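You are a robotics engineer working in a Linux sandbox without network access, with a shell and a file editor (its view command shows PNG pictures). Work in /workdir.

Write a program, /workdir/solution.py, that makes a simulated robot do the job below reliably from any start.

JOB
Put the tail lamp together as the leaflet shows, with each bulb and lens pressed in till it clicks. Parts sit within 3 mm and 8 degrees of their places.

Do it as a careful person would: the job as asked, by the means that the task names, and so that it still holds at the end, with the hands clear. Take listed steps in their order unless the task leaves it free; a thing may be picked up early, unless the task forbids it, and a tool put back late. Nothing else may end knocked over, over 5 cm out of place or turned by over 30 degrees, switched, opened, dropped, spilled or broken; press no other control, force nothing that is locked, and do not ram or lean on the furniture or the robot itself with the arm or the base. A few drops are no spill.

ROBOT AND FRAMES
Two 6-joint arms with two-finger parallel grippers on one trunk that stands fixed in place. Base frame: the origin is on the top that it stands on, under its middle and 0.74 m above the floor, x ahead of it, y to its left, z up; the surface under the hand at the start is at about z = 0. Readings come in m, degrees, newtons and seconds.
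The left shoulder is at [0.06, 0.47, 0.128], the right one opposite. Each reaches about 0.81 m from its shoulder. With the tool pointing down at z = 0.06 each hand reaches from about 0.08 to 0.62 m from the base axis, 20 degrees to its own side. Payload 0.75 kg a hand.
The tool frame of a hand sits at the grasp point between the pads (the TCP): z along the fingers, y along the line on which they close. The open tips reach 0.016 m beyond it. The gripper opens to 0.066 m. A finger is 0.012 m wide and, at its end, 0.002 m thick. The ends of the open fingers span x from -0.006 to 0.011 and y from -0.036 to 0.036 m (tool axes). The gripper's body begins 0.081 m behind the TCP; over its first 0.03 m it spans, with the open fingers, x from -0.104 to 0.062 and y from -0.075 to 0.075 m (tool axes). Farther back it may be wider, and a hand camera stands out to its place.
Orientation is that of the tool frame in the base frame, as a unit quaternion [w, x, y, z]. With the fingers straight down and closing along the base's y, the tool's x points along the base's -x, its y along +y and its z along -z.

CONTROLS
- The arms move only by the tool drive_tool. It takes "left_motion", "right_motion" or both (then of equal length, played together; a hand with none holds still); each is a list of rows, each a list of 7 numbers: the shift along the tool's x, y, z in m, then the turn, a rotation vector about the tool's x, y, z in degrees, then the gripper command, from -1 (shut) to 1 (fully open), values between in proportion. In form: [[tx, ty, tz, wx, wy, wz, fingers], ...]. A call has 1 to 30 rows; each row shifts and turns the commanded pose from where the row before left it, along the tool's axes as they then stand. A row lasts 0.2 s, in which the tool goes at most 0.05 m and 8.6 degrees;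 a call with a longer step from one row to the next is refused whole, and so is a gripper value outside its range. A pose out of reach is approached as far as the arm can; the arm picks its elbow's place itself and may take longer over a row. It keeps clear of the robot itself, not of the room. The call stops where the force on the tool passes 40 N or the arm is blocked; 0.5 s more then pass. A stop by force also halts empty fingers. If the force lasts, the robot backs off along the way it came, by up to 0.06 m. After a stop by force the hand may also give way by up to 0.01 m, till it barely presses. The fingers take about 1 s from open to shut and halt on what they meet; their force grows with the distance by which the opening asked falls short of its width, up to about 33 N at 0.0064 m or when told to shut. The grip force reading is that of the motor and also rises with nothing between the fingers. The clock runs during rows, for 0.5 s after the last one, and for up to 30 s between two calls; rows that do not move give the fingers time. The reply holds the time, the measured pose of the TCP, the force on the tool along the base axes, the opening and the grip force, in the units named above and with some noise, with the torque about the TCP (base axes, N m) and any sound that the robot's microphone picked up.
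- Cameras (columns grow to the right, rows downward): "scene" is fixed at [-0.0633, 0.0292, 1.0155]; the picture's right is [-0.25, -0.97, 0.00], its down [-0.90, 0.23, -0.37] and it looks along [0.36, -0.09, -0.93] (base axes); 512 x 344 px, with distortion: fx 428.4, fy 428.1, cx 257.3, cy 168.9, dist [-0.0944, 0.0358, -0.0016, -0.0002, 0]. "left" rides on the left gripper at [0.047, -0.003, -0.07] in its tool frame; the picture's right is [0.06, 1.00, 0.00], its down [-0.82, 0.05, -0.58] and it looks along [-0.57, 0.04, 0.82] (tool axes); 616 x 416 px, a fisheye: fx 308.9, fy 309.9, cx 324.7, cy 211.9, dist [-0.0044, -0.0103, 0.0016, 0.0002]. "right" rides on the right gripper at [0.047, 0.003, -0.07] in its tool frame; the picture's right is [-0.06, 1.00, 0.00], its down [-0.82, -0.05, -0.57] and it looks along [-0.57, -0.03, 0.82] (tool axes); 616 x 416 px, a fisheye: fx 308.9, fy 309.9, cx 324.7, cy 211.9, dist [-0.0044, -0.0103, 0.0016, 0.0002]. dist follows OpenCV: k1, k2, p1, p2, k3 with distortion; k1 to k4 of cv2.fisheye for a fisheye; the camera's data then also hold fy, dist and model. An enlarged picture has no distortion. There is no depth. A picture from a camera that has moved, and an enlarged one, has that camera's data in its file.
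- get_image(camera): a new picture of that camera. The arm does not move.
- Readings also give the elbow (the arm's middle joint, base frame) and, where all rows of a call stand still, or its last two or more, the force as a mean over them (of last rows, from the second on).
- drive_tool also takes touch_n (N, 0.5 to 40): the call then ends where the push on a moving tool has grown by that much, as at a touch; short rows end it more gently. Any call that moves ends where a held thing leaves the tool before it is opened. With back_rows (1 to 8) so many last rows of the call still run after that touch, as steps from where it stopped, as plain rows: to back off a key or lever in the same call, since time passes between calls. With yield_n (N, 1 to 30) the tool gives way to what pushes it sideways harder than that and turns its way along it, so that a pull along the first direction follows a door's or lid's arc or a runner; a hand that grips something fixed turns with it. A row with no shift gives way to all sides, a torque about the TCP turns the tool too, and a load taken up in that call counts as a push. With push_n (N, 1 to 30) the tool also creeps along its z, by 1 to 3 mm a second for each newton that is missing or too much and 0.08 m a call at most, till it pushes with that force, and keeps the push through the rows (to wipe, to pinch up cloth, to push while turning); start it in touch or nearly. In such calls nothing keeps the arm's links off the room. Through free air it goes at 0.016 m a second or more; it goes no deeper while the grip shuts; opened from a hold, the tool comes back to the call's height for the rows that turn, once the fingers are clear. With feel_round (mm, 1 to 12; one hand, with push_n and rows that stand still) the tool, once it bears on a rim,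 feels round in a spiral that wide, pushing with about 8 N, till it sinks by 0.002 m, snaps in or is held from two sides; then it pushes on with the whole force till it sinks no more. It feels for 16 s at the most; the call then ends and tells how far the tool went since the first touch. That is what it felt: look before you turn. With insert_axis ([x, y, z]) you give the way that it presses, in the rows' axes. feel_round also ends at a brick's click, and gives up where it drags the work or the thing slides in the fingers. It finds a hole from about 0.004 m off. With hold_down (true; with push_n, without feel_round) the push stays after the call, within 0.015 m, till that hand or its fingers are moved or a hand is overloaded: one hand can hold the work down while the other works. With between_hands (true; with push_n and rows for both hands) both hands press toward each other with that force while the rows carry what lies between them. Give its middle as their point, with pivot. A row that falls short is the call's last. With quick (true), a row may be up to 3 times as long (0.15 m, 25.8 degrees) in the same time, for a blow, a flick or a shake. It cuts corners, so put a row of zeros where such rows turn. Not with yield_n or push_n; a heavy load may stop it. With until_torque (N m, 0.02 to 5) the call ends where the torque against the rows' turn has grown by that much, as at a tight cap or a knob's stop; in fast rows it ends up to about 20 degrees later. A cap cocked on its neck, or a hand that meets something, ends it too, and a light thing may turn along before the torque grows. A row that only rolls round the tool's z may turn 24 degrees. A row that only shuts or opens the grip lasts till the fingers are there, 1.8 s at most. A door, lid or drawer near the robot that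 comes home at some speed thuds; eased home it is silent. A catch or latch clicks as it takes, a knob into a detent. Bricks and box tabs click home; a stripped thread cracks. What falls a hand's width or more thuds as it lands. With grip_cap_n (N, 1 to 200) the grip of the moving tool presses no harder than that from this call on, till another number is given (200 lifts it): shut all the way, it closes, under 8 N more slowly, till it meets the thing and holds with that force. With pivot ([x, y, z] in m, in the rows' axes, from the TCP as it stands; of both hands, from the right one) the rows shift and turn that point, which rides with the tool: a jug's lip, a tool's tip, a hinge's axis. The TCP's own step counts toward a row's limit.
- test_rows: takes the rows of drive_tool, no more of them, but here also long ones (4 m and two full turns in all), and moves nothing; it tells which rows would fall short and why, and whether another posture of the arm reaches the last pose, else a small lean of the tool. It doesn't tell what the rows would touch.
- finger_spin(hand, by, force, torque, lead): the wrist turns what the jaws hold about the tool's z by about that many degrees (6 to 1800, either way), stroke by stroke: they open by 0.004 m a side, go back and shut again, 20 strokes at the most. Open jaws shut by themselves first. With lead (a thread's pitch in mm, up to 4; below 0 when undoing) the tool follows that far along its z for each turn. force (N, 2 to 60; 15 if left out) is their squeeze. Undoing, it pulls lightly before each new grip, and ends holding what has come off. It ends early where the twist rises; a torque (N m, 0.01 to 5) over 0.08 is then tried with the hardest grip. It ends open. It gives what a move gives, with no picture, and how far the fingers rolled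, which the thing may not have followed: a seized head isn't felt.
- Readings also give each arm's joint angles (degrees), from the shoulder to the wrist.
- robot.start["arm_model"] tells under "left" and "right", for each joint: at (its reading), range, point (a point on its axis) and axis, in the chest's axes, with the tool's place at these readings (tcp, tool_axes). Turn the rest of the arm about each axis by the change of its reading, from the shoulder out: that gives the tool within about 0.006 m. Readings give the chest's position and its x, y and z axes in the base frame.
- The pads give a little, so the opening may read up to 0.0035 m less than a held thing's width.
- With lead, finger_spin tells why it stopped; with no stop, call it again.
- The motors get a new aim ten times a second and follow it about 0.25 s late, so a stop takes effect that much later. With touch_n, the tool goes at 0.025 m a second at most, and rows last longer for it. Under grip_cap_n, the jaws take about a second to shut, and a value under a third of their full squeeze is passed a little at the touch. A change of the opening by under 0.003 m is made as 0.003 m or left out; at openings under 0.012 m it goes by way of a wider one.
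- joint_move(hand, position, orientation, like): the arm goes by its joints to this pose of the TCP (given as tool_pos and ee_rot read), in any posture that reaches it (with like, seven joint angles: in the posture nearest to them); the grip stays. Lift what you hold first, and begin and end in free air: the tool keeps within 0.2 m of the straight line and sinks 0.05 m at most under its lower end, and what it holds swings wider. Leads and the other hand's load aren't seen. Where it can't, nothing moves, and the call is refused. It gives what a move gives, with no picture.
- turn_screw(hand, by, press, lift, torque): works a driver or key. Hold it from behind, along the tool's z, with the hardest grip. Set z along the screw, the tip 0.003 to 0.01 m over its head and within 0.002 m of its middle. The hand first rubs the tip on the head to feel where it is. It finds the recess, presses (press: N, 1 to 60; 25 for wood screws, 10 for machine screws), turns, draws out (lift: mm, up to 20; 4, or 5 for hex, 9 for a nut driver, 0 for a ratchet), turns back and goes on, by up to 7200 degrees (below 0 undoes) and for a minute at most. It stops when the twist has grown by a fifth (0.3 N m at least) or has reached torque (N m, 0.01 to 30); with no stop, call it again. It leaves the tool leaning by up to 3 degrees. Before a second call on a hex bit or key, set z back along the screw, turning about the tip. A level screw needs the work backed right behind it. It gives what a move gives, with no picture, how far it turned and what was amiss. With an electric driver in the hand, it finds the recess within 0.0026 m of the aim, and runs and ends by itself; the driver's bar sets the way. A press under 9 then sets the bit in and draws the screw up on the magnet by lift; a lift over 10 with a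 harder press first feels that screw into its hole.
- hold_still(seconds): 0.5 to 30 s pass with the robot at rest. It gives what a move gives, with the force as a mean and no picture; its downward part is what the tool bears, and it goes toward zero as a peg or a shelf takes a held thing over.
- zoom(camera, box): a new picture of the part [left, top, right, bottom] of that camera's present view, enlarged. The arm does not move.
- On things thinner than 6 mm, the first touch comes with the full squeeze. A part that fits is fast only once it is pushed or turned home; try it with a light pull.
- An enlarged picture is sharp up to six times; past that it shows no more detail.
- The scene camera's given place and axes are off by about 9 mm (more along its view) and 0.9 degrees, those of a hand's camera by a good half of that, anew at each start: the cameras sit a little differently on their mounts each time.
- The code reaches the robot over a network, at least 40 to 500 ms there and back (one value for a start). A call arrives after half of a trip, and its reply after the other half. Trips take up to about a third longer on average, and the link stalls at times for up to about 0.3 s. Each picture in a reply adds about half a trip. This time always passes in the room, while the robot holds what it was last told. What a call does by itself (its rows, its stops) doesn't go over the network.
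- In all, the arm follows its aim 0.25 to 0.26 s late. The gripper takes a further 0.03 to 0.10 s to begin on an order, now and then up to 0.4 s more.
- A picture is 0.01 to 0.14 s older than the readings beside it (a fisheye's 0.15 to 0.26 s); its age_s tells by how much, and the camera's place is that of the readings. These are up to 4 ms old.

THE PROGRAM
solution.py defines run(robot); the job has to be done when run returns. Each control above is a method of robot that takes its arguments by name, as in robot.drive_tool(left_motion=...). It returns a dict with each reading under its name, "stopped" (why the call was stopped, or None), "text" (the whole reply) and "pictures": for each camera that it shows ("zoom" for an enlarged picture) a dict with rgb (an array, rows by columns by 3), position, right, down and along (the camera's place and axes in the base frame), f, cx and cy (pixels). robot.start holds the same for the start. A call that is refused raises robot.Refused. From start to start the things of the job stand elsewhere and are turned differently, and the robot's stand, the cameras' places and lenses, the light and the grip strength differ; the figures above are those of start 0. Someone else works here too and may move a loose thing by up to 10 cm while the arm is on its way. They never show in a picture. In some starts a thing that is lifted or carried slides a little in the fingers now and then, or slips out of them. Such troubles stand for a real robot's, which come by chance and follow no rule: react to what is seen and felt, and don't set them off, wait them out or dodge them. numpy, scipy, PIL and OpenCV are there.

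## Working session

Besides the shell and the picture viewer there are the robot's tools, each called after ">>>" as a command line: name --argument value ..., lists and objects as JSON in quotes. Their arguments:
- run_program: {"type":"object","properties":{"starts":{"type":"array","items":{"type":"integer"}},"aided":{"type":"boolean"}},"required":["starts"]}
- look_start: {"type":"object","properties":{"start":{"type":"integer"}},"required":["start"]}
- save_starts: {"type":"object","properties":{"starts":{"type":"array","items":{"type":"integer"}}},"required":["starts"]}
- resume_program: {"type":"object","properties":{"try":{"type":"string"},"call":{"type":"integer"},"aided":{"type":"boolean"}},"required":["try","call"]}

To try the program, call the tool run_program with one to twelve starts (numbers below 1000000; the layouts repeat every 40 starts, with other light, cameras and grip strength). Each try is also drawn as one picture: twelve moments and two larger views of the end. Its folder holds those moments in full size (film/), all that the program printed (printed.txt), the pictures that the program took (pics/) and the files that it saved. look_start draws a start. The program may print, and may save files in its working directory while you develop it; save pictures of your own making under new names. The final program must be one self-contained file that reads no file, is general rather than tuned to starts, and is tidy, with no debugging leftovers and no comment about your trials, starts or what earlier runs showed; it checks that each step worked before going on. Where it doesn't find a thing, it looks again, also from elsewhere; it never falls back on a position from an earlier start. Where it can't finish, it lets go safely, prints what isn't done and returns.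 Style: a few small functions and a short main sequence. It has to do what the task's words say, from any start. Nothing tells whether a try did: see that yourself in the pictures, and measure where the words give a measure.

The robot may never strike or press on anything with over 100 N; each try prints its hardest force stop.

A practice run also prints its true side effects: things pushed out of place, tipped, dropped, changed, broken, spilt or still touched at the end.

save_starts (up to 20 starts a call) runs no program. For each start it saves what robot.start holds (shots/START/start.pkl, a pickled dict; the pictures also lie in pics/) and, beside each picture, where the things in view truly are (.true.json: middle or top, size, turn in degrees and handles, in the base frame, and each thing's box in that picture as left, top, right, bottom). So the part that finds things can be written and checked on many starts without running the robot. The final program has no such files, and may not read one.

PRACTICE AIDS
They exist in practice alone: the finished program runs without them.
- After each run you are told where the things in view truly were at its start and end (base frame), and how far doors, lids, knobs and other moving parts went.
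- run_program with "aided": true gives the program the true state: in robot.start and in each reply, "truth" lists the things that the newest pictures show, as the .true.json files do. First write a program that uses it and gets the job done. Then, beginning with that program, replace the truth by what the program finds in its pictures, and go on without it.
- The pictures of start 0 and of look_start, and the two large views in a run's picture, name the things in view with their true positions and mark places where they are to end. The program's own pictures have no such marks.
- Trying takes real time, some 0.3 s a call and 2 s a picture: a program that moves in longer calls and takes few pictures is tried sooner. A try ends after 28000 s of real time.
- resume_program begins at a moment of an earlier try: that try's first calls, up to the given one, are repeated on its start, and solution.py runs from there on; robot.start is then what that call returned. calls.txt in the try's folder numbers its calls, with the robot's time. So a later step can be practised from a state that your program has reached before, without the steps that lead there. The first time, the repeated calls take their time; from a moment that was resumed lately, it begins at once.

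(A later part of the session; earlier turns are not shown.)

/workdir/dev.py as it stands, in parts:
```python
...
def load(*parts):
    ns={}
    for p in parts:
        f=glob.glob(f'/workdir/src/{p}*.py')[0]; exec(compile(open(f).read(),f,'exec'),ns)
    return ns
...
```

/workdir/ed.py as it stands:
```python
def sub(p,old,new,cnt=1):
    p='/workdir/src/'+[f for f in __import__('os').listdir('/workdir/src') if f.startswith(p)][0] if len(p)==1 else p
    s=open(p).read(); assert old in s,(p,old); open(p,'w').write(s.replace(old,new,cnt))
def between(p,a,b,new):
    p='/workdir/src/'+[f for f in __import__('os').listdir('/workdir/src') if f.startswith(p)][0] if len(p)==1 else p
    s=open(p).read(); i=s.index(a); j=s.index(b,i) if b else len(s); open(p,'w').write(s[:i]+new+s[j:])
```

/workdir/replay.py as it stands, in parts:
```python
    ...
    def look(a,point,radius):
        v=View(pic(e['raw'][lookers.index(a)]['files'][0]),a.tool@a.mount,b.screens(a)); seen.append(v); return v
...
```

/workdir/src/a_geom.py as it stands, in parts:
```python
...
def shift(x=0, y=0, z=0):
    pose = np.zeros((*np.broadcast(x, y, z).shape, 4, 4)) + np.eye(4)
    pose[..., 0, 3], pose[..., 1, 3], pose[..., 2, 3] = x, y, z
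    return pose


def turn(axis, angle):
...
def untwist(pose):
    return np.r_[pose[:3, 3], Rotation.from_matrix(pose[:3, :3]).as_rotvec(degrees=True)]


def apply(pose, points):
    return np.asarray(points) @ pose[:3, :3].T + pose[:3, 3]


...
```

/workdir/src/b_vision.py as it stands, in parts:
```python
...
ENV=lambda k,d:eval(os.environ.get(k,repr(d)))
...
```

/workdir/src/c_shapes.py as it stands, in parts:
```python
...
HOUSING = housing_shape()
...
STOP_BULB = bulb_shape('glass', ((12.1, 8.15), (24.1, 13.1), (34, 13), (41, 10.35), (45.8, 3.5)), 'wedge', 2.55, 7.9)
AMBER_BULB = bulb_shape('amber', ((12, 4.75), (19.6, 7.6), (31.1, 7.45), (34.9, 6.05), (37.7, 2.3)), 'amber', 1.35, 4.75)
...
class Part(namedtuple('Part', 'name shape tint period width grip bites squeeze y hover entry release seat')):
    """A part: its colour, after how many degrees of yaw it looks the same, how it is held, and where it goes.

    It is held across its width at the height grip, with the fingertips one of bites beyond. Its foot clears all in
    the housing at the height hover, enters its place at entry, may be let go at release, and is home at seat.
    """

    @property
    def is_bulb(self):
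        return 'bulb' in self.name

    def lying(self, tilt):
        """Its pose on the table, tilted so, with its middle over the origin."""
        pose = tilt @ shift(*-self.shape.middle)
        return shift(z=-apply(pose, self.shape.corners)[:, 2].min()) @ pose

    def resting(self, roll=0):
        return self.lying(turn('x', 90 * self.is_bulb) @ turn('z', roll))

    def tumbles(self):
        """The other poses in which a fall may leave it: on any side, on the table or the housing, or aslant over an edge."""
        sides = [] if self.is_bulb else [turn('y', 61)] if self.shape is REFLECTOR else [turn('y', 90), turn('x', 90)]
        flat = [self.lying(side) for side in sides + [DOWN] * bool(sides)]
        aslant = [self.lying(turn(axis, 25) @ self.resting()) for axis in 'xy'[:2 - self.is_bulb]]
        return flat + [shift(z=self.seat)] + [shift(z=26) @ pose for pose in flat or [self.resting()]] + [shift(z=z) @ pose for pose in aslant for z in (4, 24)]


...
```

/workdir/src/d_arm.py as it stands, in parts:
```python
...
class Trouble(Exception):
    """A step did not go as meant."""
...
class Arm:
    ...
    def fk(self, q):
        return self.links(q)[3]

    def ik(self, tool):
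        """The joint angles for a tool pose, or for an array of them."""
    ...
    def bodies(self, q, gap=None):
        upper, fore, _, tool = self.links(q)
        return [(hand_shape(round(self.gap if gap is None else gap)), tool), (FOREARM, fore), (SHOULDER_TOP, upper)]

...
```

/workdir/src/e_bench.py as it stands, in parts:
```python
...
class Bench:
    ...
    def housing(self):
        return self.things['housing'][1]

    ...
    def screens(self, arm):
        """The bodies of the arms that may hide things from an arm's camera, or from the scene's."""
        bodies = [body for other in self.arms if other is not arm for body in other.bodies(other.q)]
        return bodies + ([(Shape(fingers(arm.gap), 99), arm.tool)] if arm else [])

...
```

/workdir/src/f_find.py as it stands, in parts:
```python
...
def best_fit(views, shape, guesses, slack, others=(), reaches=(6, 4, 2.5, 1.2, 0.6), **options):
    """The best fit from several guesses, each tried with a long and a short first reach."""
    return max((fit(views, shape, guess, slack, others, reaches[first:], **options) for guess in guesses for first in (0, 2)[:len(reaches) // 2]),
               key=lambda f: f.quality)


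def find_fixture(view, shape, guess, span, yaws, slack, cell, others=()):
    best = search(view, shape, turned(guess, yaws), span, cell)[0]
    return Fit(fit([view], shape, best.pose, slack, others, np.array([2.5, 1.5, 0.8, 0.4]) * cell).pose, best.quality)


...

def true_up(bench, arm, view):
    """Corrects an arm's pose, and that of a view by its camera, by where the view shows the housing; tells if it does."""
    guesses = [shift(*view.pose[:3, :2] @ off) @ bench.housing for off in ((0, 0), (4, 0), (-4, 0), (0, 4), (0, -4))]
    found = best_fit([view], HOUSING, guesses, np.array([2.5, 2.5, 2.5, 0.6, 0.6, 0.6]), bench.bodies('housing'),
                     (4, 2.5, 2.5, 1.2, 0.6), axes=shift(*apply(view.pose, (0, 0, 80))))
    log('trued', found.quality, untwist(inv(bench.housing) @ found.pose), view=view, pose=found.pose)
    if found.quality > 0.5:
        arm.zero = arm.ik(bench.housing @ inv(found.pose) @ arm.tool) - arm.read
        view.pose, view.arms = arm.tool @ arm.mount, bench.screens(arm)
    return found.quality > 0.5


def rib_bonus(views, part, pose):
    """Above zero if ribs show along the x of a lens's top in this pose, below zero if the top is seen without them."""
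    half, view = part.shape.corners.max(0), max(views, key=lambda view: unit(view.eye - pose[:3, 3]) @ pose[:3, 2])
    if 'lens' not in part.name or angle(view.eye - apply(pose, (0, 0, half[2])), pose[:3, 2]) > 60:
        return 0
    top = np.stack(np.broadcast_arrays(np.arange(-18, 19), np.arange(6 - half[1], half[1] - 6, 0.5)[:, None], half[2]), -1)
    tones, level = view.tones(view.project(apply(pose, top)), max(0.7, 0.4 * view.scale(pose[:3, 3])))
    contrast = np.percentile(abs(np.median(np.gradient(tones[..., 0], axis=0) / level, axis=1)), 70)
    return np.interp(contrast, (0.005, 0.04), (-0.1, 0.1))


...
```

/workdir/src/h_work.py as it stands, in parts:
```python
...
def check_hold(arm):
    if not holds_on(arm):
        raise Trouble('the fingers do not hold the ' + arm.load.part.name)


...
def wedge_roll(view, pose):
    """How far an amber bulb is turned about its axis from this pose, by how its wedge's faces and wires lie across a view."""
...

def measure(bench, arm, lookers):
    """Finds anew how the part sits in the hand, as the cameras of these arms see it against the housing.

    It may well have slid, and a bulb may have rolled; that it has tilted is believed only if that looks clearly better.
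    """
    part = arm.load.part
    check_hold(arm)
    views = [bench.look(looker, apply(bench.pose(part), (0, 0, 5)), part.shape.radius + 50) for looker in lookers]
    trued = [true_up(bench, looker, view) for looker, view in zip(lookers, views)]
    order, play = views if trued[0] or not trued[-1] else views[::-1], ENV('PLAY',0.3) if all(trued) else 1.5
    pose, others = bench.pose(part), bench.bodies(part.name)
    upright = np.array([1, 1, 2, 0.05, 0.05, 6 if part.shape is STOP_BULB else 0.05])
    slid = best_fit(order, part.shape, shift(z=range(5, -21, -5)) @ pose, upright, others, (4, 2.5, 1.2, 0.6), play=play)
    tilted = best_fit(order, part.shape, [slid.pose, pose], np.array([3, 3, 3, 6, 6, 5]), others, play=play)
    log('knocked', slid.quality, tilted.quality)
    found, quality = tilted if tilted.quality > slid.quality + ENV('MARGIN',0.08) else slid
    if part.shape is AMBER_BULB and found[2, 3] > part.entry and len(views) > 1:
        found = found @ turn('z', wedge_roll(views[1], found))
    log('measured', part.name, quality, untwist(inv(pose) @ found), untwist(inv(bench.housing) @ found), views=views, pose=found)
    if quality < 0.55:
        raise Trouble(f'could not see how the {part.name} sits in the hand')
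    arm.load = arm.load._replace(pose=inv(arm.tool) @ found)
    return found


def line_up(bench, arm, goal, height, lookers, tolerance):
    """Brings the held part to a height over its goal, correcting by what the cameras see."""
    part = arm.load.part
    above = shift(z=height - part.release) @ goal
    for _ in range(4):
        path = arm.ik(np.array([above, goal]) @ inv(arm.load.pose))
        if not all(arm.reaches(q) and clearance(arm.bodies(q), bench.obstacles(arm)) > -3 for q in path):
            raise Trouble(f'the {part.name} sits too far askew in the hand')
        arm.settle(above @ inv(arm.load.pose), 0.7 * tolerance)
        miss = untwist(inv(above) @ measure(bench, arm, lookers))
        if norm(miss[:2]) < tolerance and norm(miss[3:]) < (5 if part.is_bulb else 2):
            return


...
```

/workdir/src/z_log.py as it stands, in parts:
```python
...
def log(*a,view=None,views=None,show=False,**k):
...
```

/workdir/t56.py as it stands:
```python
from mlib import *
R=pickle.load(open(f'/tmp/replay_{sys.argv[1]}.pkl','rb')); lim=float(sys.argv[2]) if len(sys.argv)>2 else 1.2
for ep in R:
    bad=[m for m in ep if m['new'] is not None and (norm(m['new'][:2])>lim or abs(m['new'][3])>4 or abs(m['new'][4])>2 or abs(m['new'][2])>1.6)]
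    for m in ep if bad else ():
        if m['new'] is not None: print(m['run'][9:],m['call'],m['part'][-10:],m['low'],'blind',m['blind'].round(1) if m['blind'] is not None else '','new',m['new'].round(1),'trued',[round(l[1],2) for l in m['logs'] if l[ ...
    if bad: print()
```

View /workdir/v/a.png

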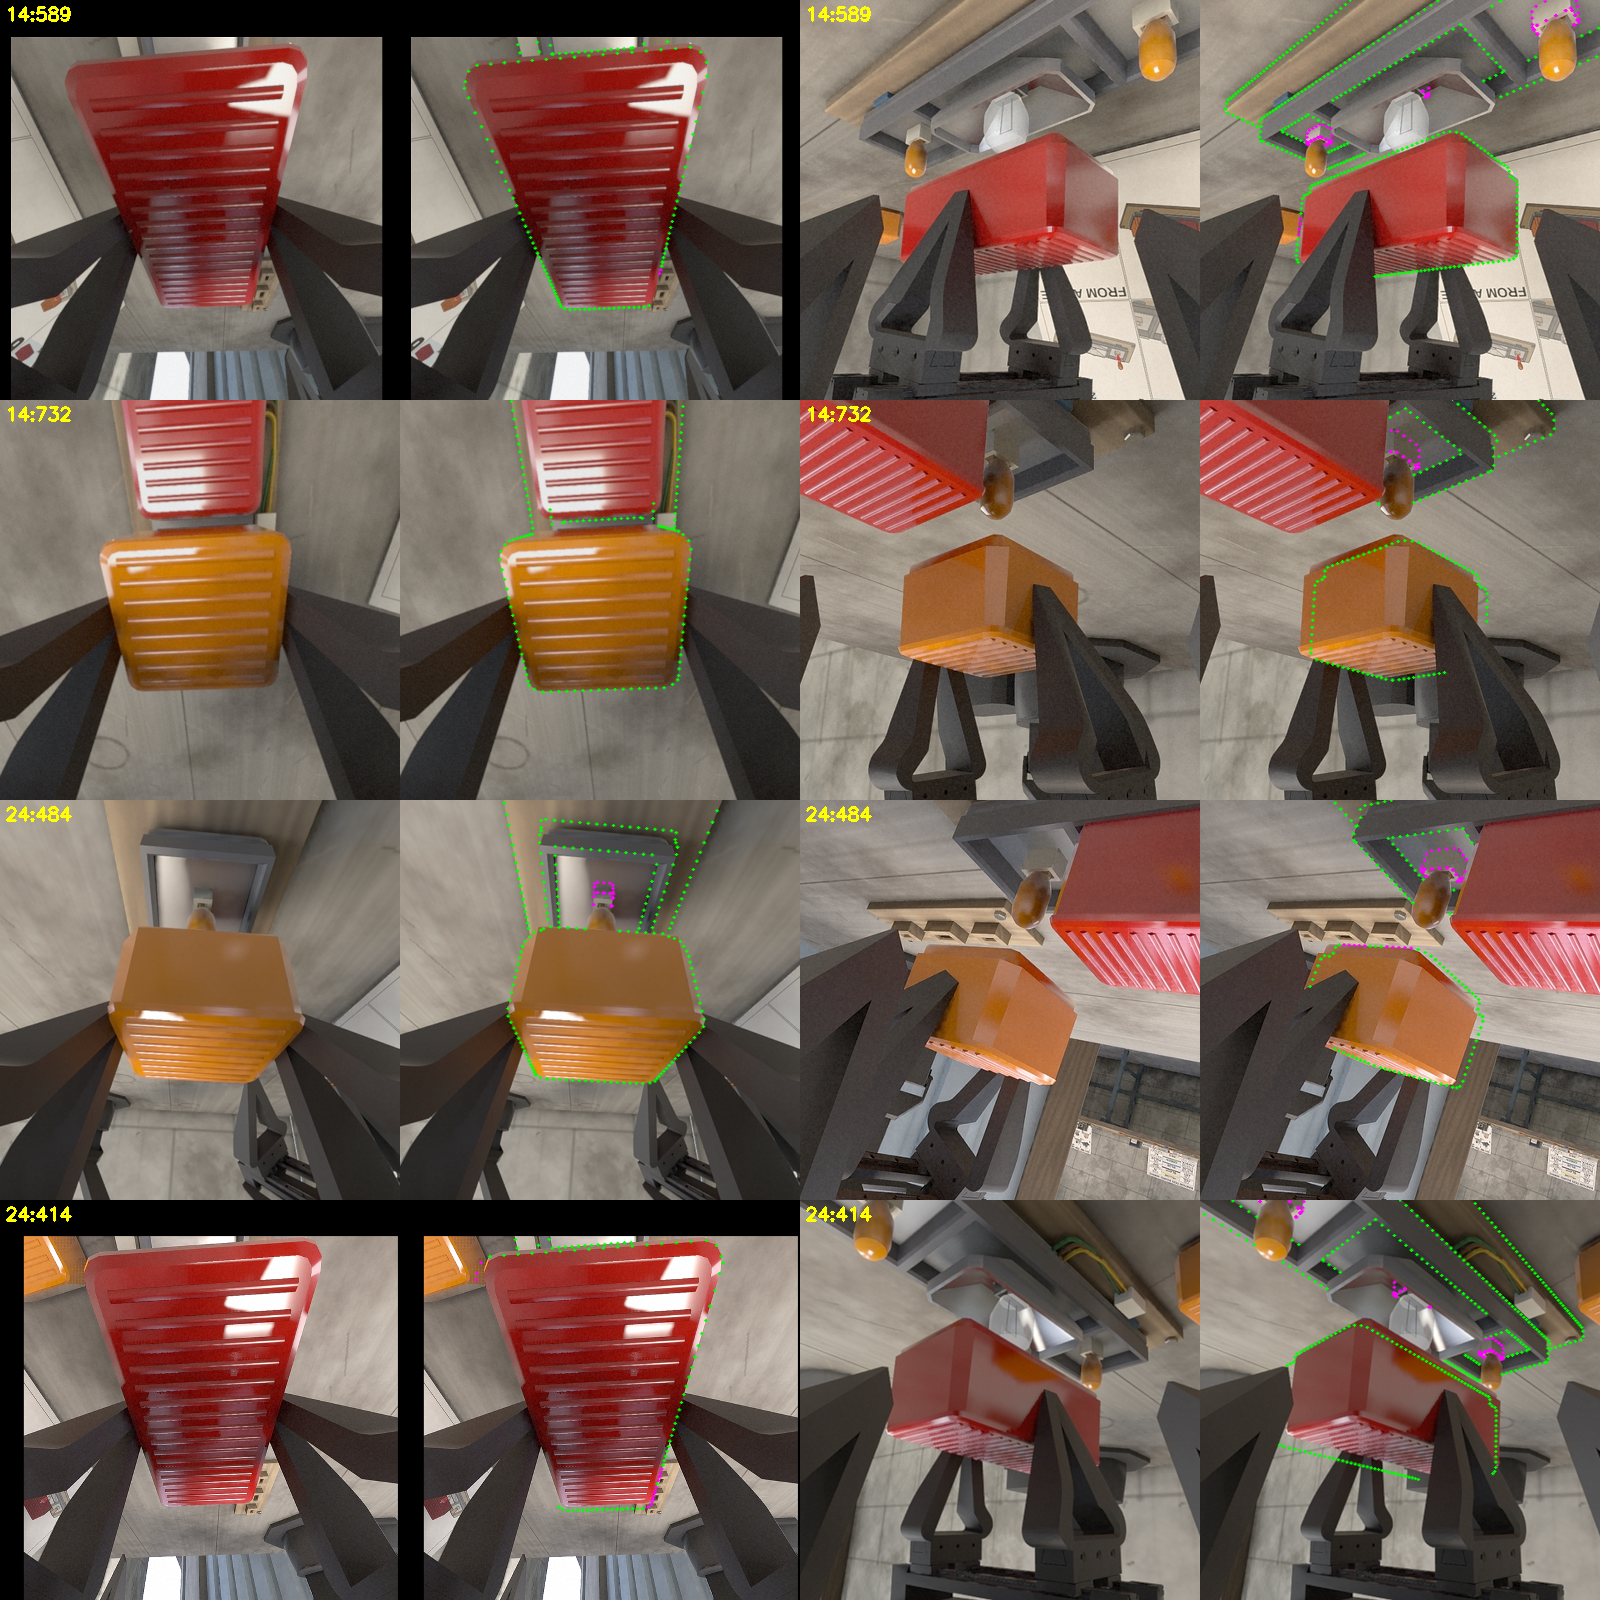

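```bash
cd /workdir && python3 - <<'E'
from ed import *
between('f',"def true_up","def rib_bonus",'''def true_up(bench, arm, view):
    """Corrects an arm's pose, and that of a view by its camera, by where the view shows the housing; tells if it does."""
    usual = arm.fk(arm.read + arm.usual_zero)
    view.pose = usual @ arm.mount
    view.arms = view.arms[:-1] + [(view.arms[-1][0], usual)]
    found = best_fit([view], HOUSING, [bench.housing], np.repeat(ENV('TS',(1.2, 0.4)), 3), bench.bodies('housing'),
                     (4, 2.5, 2.5, 1.2, 0.6), axes=shift(*apply(view.pose, (0, 0, 80))))
    log('trued', found.quality, untwist(inv(bench.housing) @ found.pose), view=view, pose=found.pose)
    arm.zero = arm.ik(bench.housing @ inv(found.pose) @ usual) - arm.read if found.quality > 0.5 else arm.usual_zero
    view.pose, view.arms = arm.tool @ arm.mount, bench.screens(arm)
    return found.quality > 0.5


''')
sub('h',"trued = [true_up(bench, looker, view) for","trued = [not(ENV('NO',0) and looker is arm and 'lens' in part.name) and true_up(bench, looker, view) for")
sub('h',"if all(trued) else 1.5","if all(trued) else ENV('PLAY2',1.5)")
E
export N=2; time python3 replay.py a '033_*' "lens" | grep new; TRUST=10 python3 replay.py b '033_*' "lens" | grep new;  NO=1 PLAY2=0.7 python3 replay.py c '033_*' "lens" | grep new; NO=1 TRUST=10 PLAY2=0.7 python3 replay.py d '033_*' "lens" | grep new
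```

```text
stop lens  low0 new n 20 lat  0.7  1.3  1.6 | z  0.4  1.0  1.1 | yaw  0.1  0.2  0.3 | tilt  0.3  0.6  0.8 | t 2.3
indicator  low0 new n 42 lat  0.6  1.4  2.4 | z  0.3  0.7  1.1 | yaw  0.2  0.5  0.7 | tilt  0.4  0.8  1.2 | t 2.1
stop lens  low0 new n 20 lat  0.8  1.5  2.4 | z  0.5  1.2  1.8 | yaw  0.1  0.3  0.5 | tilt  0.3  0.7  0.7 | t 2.4
indicator  low0 new n 42 lat  0.6  1.8  2.1 | z  0.3  1.1  3.8 | yaw  0.2  0.5  1.7 | tilt  0.4  0.9  1.6 | t 2.2
stop lens  low0 new n 20 lat  0.5  1.0  2.1 | z  0.5  0.7  1.1 | yaw  0.1  0.2  0.4 | tilt  0.3  0.6  0.8 | t 2.4
indicator  low0 new n 42 lat  0.8  1.6  2.2 | z  0.4  0.8  1.2 | yaw  0.2  0.5  0.7 | tilt  0.5  0.8  1.4 | t 2.0
stop lens  low0 new n 20 lat  0.5  1.1  2.1 | z  0.4  0.7  0.8 | yaw  0.1  0.3  0.5 | tilt  0.3  0.6  0.7 | t 2.3
indicator  low0 new n 42 lat  0.8  1.5  2.0 | z  0.3  0.9  4.0 | yaw  0.2  0.5  0.7 | tilt  0.5  0.8  1.4 | t 1.9
real	1m13.069s
user	2m16.931s
sys	0m2.308s
```

```bash
cd /workdir && python3 - <<'E'
from ed import *
sub('h',"trued = [not(ENV('NO',0) and looker is arm and 'lens' in part.name) and true_up(bench, looker, view) for","trued = [true_up(bench, looker, view) for")
sub('h',"""    upright = np.array([1, 1, 2, 0.05, 0.05, 6 if part.shape is STOP_BULB else 0.05])
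""","""    upright = np.array([1, 1, 2, *(ENV('SS',(2, 2, 5)) if part.shape is STOP_BULB else (0.05, 0.05, 0.05))])
""")
sub('h',"""    tilted = best_fit(""","""    if part.shape is STOP_BULB:
        slid = best_fit(order, part.shape, slid.pose @ turn('z', range(-30, 31, 10)), upright, others, (2.5, 1.2, 0.6), play=play)
    tilted = best_fit(""")
E
export N=3; time python3 replay.py a '033_*' "bulb,refl" | grep new; TS="(.8,.3)" python3 replay.py b '033_*' "lens" | grep new
```

```text
reflector  low0 new n 36 lat  0.4  0.8  2.0 | z  0.5  0.8  1.5 | yaw  0.1  0.4  0.6 | tilt  0.4  0.7  0.9 | t 4.2
stop bulb  low0 new n 34 lat  0.6  1.1  1.7 | z  0.4  0.8  4.2 | yaw  1.2  9.0 33.4 | tilt  0.4  1.0  1.9 | t 3.5
amber bulb low0 new n 87 lat  0.7  1.7  7.5 | z  0.4  1.0  2.9 | yaw  1.0  2.8 16.6 | tilt  0.4  1.1  1.5 | t 2.3
stop lens  low0 new n 30 lat  0.8  1.4  2.4 | z  0.5  1.0  1.2 | yaw  0.1  0.3  0.4 | tilt  0.3  0.6  0.8 | t 2.6
indicator  low0 new n 63 lat  0.6  1.8  4.7 | z  0.3  0.8  4.2 | yaw  0.2  0.6  0.8 | tilt  0.5  0.9  2.2 | t 2.3
real	4m0.027s
user	7m48.295s
sys	0m4.069s
```

```bash
cd /workdir && python3 t56.py a 1.6 | tr -s ' ' | cat -s;  python3 t56.py b 2 | tr -s ' ' | cat -s
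```

```text
14 172 stop bulb 0 blind [-0.3 0.8 -0.6 -0. 0.3] new [0. 0.6 0.3 1.8 0.4] trued [0.83, 0.76] [0.88 0.89]
14 176 stop bulb 0 blind [ 0.4 -0. 0.7 1.6 -0.3] new [ 0.2 0.1 0.8 0.9 -0.7] trued [0.84, 0.76] [0.86 0.9 ]
14 180 stop bulb 0 blind [-0.4 0.5 0.1 0.8 1.1] new [-0.3 0.2 0. 29.9 1.4] trued [0.86, 0.75] [0.89 0.87]

23 183 stop bulb 0 blind [-1.4 -0.4 -1.8 -1.7 -0. ] new [-0.7 -0.2 0.1 -1. -0. ] trued [0.63, 0.74] [0.91 0.89]
23 186 stop bulb 0 blind [-0.3 0.1 0. -1. -0.4] new [-0.5 0.3 0.8 -1.2 -0.4] trued [0.7, 0.77] [0.87 0.88]
23 191 stop bulb 0 blind [-1.5 0. 1.2 -1.2 -0.3] new [-1.1 -0. 1.2 8.5 0.5] trued [0.77, 0.76] [0.88 0.87]

24 98 reflector 0 blind [ 1.1 -0.7 0.8 0.1 0.3] new [ 0.2 -0.2 0.7 0.3 0.5] trued [0.9, 0.82] [0.85 0.85]
24 102 reflector 0 blind [ 0.6 -0.1 0.3 0.4 -0.3] new [ 0.6 -0.6 0.5 0.1 -0.5] trued [0.91, 0.82] [0.87 0.87]
24 106 reflector 0 blind [-0.2 0.8 2. -0.1 0.2] new [-0.7 1.6 1.5 -0.1 0.4] trued [0.91, 0.75] [0.81 0.81]

24 138 stop bulb 0 blind [ 1.6 -1. 1.2 1.9 -1.1] new [-0.6 0.4 -0.1 1.6 -1. ] trued [0.47, 0.75] [0.83 0.84]
24 142 stop bulb 0 blind [-0.7 -0. 0.5 0.8 -1.3] new [-0.7 -0.1 -0. 6.1 -0.8] trued [0.8, 0.74] [0.86 0.86]
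24 147 stop bulb 0 blind [-0.5 -0.5 0.3 6.2 -0.6] new [0.8 0.7 4.2 1.5 0.6] trued [0.63, 0.7] [0.66 0.66]

24 266 amber bulb 0 blind [-0.7 1.5 -3.6 -1.2 -0.1] new [ 0.2 2.6 1.5 -1. 0.3] trued [0.82, 0.74] [0.75 0.77]
24 271 amber bulb 0 blind [-0.2 1.4 0.8 -0.1 -0.6] new [ 0.8 1. 0.7 -0.3 -0.7] trued [0.82, 0.66] [0.77 0.82]
24 277 amber bulb 0 blind [ 0.7 1.6 0.7 -0.3 -0.5] new [-0.2 -0.1 0.6 4.1 -0.5] trued [0.83, 0.72] [0.8 0.82]

24 360 amber bulb 0 blind [-1.1 -0. -0.7 1.8 -0.8] new [ -1.2 -0.6 1. -13. -0.6] trued [0.66, 0.6] [0.69 0.75]
24 363 amber bulb 0 blind [ -1.5 -0.2 1.3 -13.3 0.1] new [-1.3 -1.2 1.6 -4.4 0.2] trued [0.63, 0.6] [0.71 0.75]
24 369 amber bulb 0 blind [-1. -1.8 1.4 -4.6 -0. ] new [ -0.4 -1.2 0.4 -16.6 0.1] trued [0.72, 0.62] [0.77 0.71]

25 160 stop bulb 0 blind [-0.5 1. 0.6 0.9 -0.8] new [-0.6 0.4 -0.1 9.3 -0.8] trued [0.85, 0.79] [0.86 0.87]
25 163 stop bulb 0 blind [-0.2 0.7 -0.6 8.7 0.6] new [-0.3 0.8 -0.6 0.1 1.2] trued [0.85, 0.8] [0.84 0.84]
25 166 stop bulb 0 blind [-0.4 0.8 -0.5 0.1 -0.5] new [-0.1 0.6 -0.5 1.2 0.6] trued [0.84, 0.77] [0.82 0.83]

26 159 stop bulb 0 blind [-1.3 2.1 -0.8 -9.5 1.4] new [ -1.2 1.2 -0.6 -18.1 1.9] trued [0.8, 0.83] [0.82 0.79]

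26 249 amber bulb 0 blind [ -1. 3.1 -1.3 -12.9 0. ] new [-2. 2.3 -0.4 -2.8 0.3] trued [0.59, 0.79] [0.71 0.74]
26 253 amber bulb 0 blind [-1.7 1.5 -1.4 -2.2 -0.3] new [-1.6 1.5 -1.5 -2.3 -0.2] trued [0.59, 0.8] [0.74 0.76]
26 256 amber bulb 0 blind [-1.2 1.9 -0.9 -2.4 -0.2] new [-1.8 1.7 -1.5 -0.9 -0.3] trued [0.61, 0.79] [0.81 0.83]

28 137 stop bulb 0 blind [ 1.1 0.2 -1.5 0.9 0.4] new [ 0.2 0.6 -0.2 2.8 0.8] trued [0.91, 0.78] [0.81 0.81]
28 140 stop bulb 0 blind [-0.4 0.9 -0.9 2.3 -0.8] new [-0. 1. -0.6 7.8 -0.4] trued [0.9, 0.77] [0.81 0.81]
28 144 stop bulb 0 blind [-0. 1. 0.5 7.6 -0.8] new [-0.1 0.6 0.3 -1.5 0.1] trued [0.92, 0.78] [0.87 0.89]

31 398 stop bulb 0 blind [ 1.5 -0.3 -0.6 -7.3 0.5] new [ 0.3 -0.1 0.7 -1.1 -0.4] trued [0.78, 0.75] [0.87 0.88]
31 401 stop bulb 0 blind [ 0.4 0.1 -0.1 -0.7 -0.6] new [-0.1 0.2 0.3 -0.4 -0.8] trued [0.75, 0.8] [0.9 0.9]
31 407 stop bulb 0 blind [-0.3 0. 1. -1.1 -1. ] new [-0.2 -0. 0.9 -8. -0.6] trued [0.77, 0.81] [0.87 0.88]

31 478 amber bulb 0 blind [ -5.8 -1.3 -0.4 -13.3 -0.2] new [ -6.5 -1.2 -1.2 -16.3 -0.2] trued [0.46, 0.74] [0.58 0.62]
31 482 amber bulb 0 blind [ -6.1 -1.3 -1.6 -16.6 0.7] new [-6.3 -1.7 -2.9 -0.1 0.7] trued [0.48, 0.74] [0.62 0.62]
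31 488 amber bulb 0 blind [-7.7 -1.9 -3.1 -0.2 0.2] new [-7.3 -1.4 -2.8 -9.1 0.1] trued [0.51, 0.77] [0.6 0.6]

31 588 amber bulb 0 blind [-2.4 -0.8 -1. 0.3 1. ] new [-0. 0.1 0.2 0.6 1.3] trued [0.83, 0.74] [0.84 0.87]
31 593 amber bulb 0 blind [-0.1 0.3 0.3 0.2 1.4] new [-1.6 1.5 -0.1 -0.4 1.5] trued [0.66, 0.75] [0.83 0.85]
31 597 amber bulb 0 blind [-1.9 0.8 0.4 -0.1 -0.5] new [ 0. -0.2 0.2 -1.3 -0.8] trued [0.79, 0.77] [0.83 0.84]

7 234 reflector 0 blind [-0.1 -0. 0.3 -0.4 0.2] new [ 0.4 -0.3 0.9 -0.3 0.2] trued [0.86, 0.76] [0.89 0.9 ]
7 238 reflector 0 blind [-0.5 1.1 1. 0.1 -0.5] new [-1. 1.8 0.8 0.1 -0.4] trued [0.86, 0.76] [0.89 0.89]
7 244 reflector 0 blind [ 0.1 1.2 0.6 0.2 -0.3] new [ 0.5 0.3 0.6 0.1 -0.1] trued [0.87, 0.74] [0.89 0.89]

7 303 stop bulb 0 blind [ 0.1 -0.5 1.9 -1.1 0.6] new [ 0.3 -0.1 -0.5 0.6 0.1] trued [0.77, 0.68] [0.87 0.89]
7 306 stop bulb 0 blind [ 0.2 -0.4 -0.4 0.6 0.5] new [ 0.1 -0.5 -0.6 -0.3 0.5] trued [0.79, 0.67] [0.89 0.89]
7 311 stop bulb 0 blind [-0.3 -0.9 -0.2 -0.3 -0.2] new [-0.5 -0.5 -0.2 33.4 1. ] trued [0.79, 0.68] [0.85 0.85]

8 228 amber bulb 0 blind [ 0.6 0.9 1.7 -17.6 -0.8] new [ 1.4 0.8 0.5 3.2 -0.5] trued [0.72, 0.79] [0.8 0.81]
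8 232 amber bulb 0 blind [ 0.9 1.2 -0.1 3.9 1. ] new [0.5 1.1 0.2 2.7 1.1] trued [0.69, 0.79] [0.84 0.88]
8 235 amber bulb 0 blind [ 0.5 1.1 0.4 2.2 -1.6] new [ 0.5 0.5 0.3 2. -1.5] trued [0.73, 0.78] [0.83 0.85]

14 732 cator lens 0 blind [-1.1 0.3 -0.1 0.1 -0.2] new [-1.1 -0.6 -0.1 0.1 -0.2] trued [0.55, 0.84] [0.92 0.9 ]
14 736 cator lens 0 blind [ 0.1 -0.6 -0.3 -0.2 -0.2] new [ 0.2 -0.2 -0.6 -0.2 -0.2] trued [0.79, 0.84] [0.93 0.92]
14 739 cator lens 0 blind [-1.3 -0.9 -0.5 0.4 0.5] new [-2. -1.4 -0.6 0.2 0.6] trued [0.56, 0.84] [0.91 0.91]

24 411 stop lens 0 blind [-0.8 0.3 -0.6 -0.1 0.3] new [-1.3 0.2 -0.5 -0.1 0.3] trued [0, 0.56] [0.75 0.79]
24 414 stop lens 0 blind [-0.5 -0.3 0.1 -0. 0.2] new [-1. -0.2 -0.1 -0. 0.2] trued [0, 0.56] [0.81 0.78]
24 420 stop lens 0 blind [-2. -1.8 0.2 -0.1 -0.4] new [-1.4 -2. 0.3 -0.1 -0.4] trued [0, 0.56] [0.79 0.81]

25 567 cator lens 0 blind [-0.4 -0.7 -0.4 0.1 1.1] new [ 0.2 -0.2 0.3 0. 1. ] trued [0.72, 0.84] [0.87 0.88]
25 570 cator lens 0 blind [-0.7 -1.4 0.8 -0.5 1.3] new [-1.2 -1.8 0. -0.5 1.3] trued [0.72, 0.8] [0.84 0.83]
25 576 cator lens 0 blind [-0.2 0.2 -0.6 0.1 1. ] new [ 0.5 -0.2 -0.6 0.2 1. ] trued [0.9, 0.78] [0.8 0.83]

31 768 cator lens 0 blind [ 1.1 0. 0.4 -0.2 -0.6] new [-0.1 0.1 0.5 -0.3 -0.8] trued [0.88, 0.42] [0.86 0.87]
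31 771 cator lens 0 blind [-1. 0.3 0.6 -0. 0.5] new [-2. 4.2 -0.2 -0.1 2.1] trued [0.83, 0.47] [0.66 0.82]
31 777 cator lens 0 blind [-1.6 4.2 -0.1 -0.8 2.3] new [-0.9 3.9 -1. -0.7 2.2] trued [0, 0.5] [0.78 0.82]

31 817 cator lens 0 blind [-0.2 0.3 0.3 -0.1 0.5] new [ 0.2 0.3 -3.3 -0.1 0.3] trued [0.75, 0.41] [0.81 0.87]
31 823 cator lens 0 blind [ 0.2 0.2 -2.8 0.3 -0.7] new [ 0. 0.2 0.6 0.5 -0.9] trued [0.76, 0.84] [0.9 0.88]
31 829 cator lens 0 blind [ 0.3 -0.5 0.4 0.2 -0.5] new [ 0.3 -0.3 -4.2 0.2 -0.3] trued [0.93, 0.48] [0.76 0.81]
```

```bash
cd /workdir && python3 - <<'E'
from ed import *
between('f',"def true_up","def rib_bonus",'''def true_up(bench, arm, view):
    """Corrects an arm's pose, and that of a view by its camera, by where the view shows the housing; tells if it does."""
    def housing_near(*offsets):
        return best_fit([view], HOUSING, [shift(*view.pose[:3, :2] @ off) @ bench.housing for off in offsets], np.repeat(ENV('TS',(1.5, 0.5)), 3),
                        bench.bodies('housing'), (4, 2.5, 2.5, 1.2, 0.6), axes=shift(*apply(view.pose, (0, 0, 80))))

    found = unless_beaten(housing_near((0, 0)), housing_near((4, 0), (-4, 0), (0, 4), (0, -4)), ENV('TM',0.06))
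    log('trued', found.quality, untwist(inv(bench.housing) @ found.pose), view=view, pose=found.pose)
    if found.quality > 0.5:
        arm.zero = arm.ik(bench.housing @ inv(found.pose) @ arm.tool) - arm.read
        view.pose, view.arms = arm.tool @ arm.mount, bench.screens(arm)
    return found.quality > 0.5


''')
sub('f',"def find_fixture",'''def unless_beaten(usual, unusual, margin):
    return unusual if unusual.quality > usual.quality + margin else usual


def find_fixture''')
between('h',"def measure(","def line_up",'''def measure(bench, arm, lookers):
    """Finds anew how the part sits in the hand, as the cameras of these arms see it against the housing.

    It may well have slid, and a bulb may have rolled; that it has tilted is believed only if that looks clearly better.
    A lens hides the housing from the hand that holds it.
    """
    part = arm.load.part
    check_hold(arm)
    if ENV('RESET',0):
        for a in lookers: a.zero=a.usual_zero
    views = [bench.look(looker, apply(bench.pose(part), (0, 0, 5)), part.shape.radius + 50) for looker in lookers]
    trued = [(looker is not arm or not part.is_lens) and true_up(bench, looker, view) for looker, view in zip(lookers, views)]

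    def part_near(guesses, slack, reaches=(4, 2.5, 1.2, 0.6)):
        return best_fit(views if trued[0] or not trued[-1] else views[::-1], part.shape, guesses, np.array(slack),
                        bench.bodies(part.name), reaches, play=0.3 if all(trued) else ENV('PLAY2',0.8))

    pose, slack = bench.pose(part), (1, 1, 2, 2, 2, 4) if part.shape is STOP_BULB else (1, 1, 2, 0.05, 0.05, 0.05)
    found = part_near(shift(z=range(5, -21, -5)) @ pose, slack)
    if part.shape is STOP_BULB:
        found = unless_beaten(found, part_near(found.pose @ turn('z', (-35, -22, -11, 11, 22, 35)), slack, (2.5, 1.2, 0.6)), 0.03)
    tilted = part_near([found.pose, pose], (3, 3, 3, 6, 6, 5), (6, 4, 2.5, 1.2, 0.6))
    log('knocked', found.quality, tilted.quality)
    pose, quality = unless_beaten(found, tilted, 0.08)
    if part.shape is AMBER_BULB and pose[2, 3] > part.entry and len(views) > 1:
        pose = pose @ turn('z', wedge_roll(views[1], pose))
    log('measured', part.name, quality, untwist(inv(bench.pose(part)) @ pose), untwist(inv(bench.housing) @ pose), views=views, pose=pose)
    if quality < 0.55:
        raise Trouble(f'could not see how the {part.name} sits in the hand')
    arm.load = arm.load._replace(pose=inv(arm.tool) @ pose)
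    return pose


''')
sub('c',"    def lying(self, tilt):","""    @property
    def is_lens(self):
        return 'lens' in self.name

    def lying(self, tilt):""")
sub('f',"if 'lens' not in part.name or","if not part.is_lens or")
E
export N=3; time python3 replay.py a '033_*' "e,b" | grep new
```

```text
reflector  low0 new n 36 lat  0.5  0.8  2.0 | z  0.4  0.7  1.4 | yaw  0.2  0.4  0.5 | tilt  0.4  0.7  0.9 | t 6.3
stop bulb  low0 new n 34 lat  0.5  0.8  1.8 | z  0.4  0.8  1.3 | yaw  1.0  1.7  7.1 | tilt  0.4  1.0  1.7 | t 5.3
amber bulb low0 new n 87 lat  0.6  1.0  2.5 | z  0.3  0.8  1.4 | yaw  1.0  2.1  3.1 | tilt  0.4  1.1  4.5 | t 4.2
stop lens  low0 new n 30 lat  0.6  1.3  1.9 | z  0.3  0.8  1.1 | yaw  0.1  0.3  0.4 | tilt  0.3  0.6  0.8 | t 3.4
indicator  low0 new n 63 lat  0.9  1.4  2.6 | z  0.4  0.9  1.9 | yaw  0.2  0.5  0.8 | tilt  0.5  0.8  1.4 | t 2.7
real	8m46.917s
user	17m16.517s
sys	0m3.547s
```

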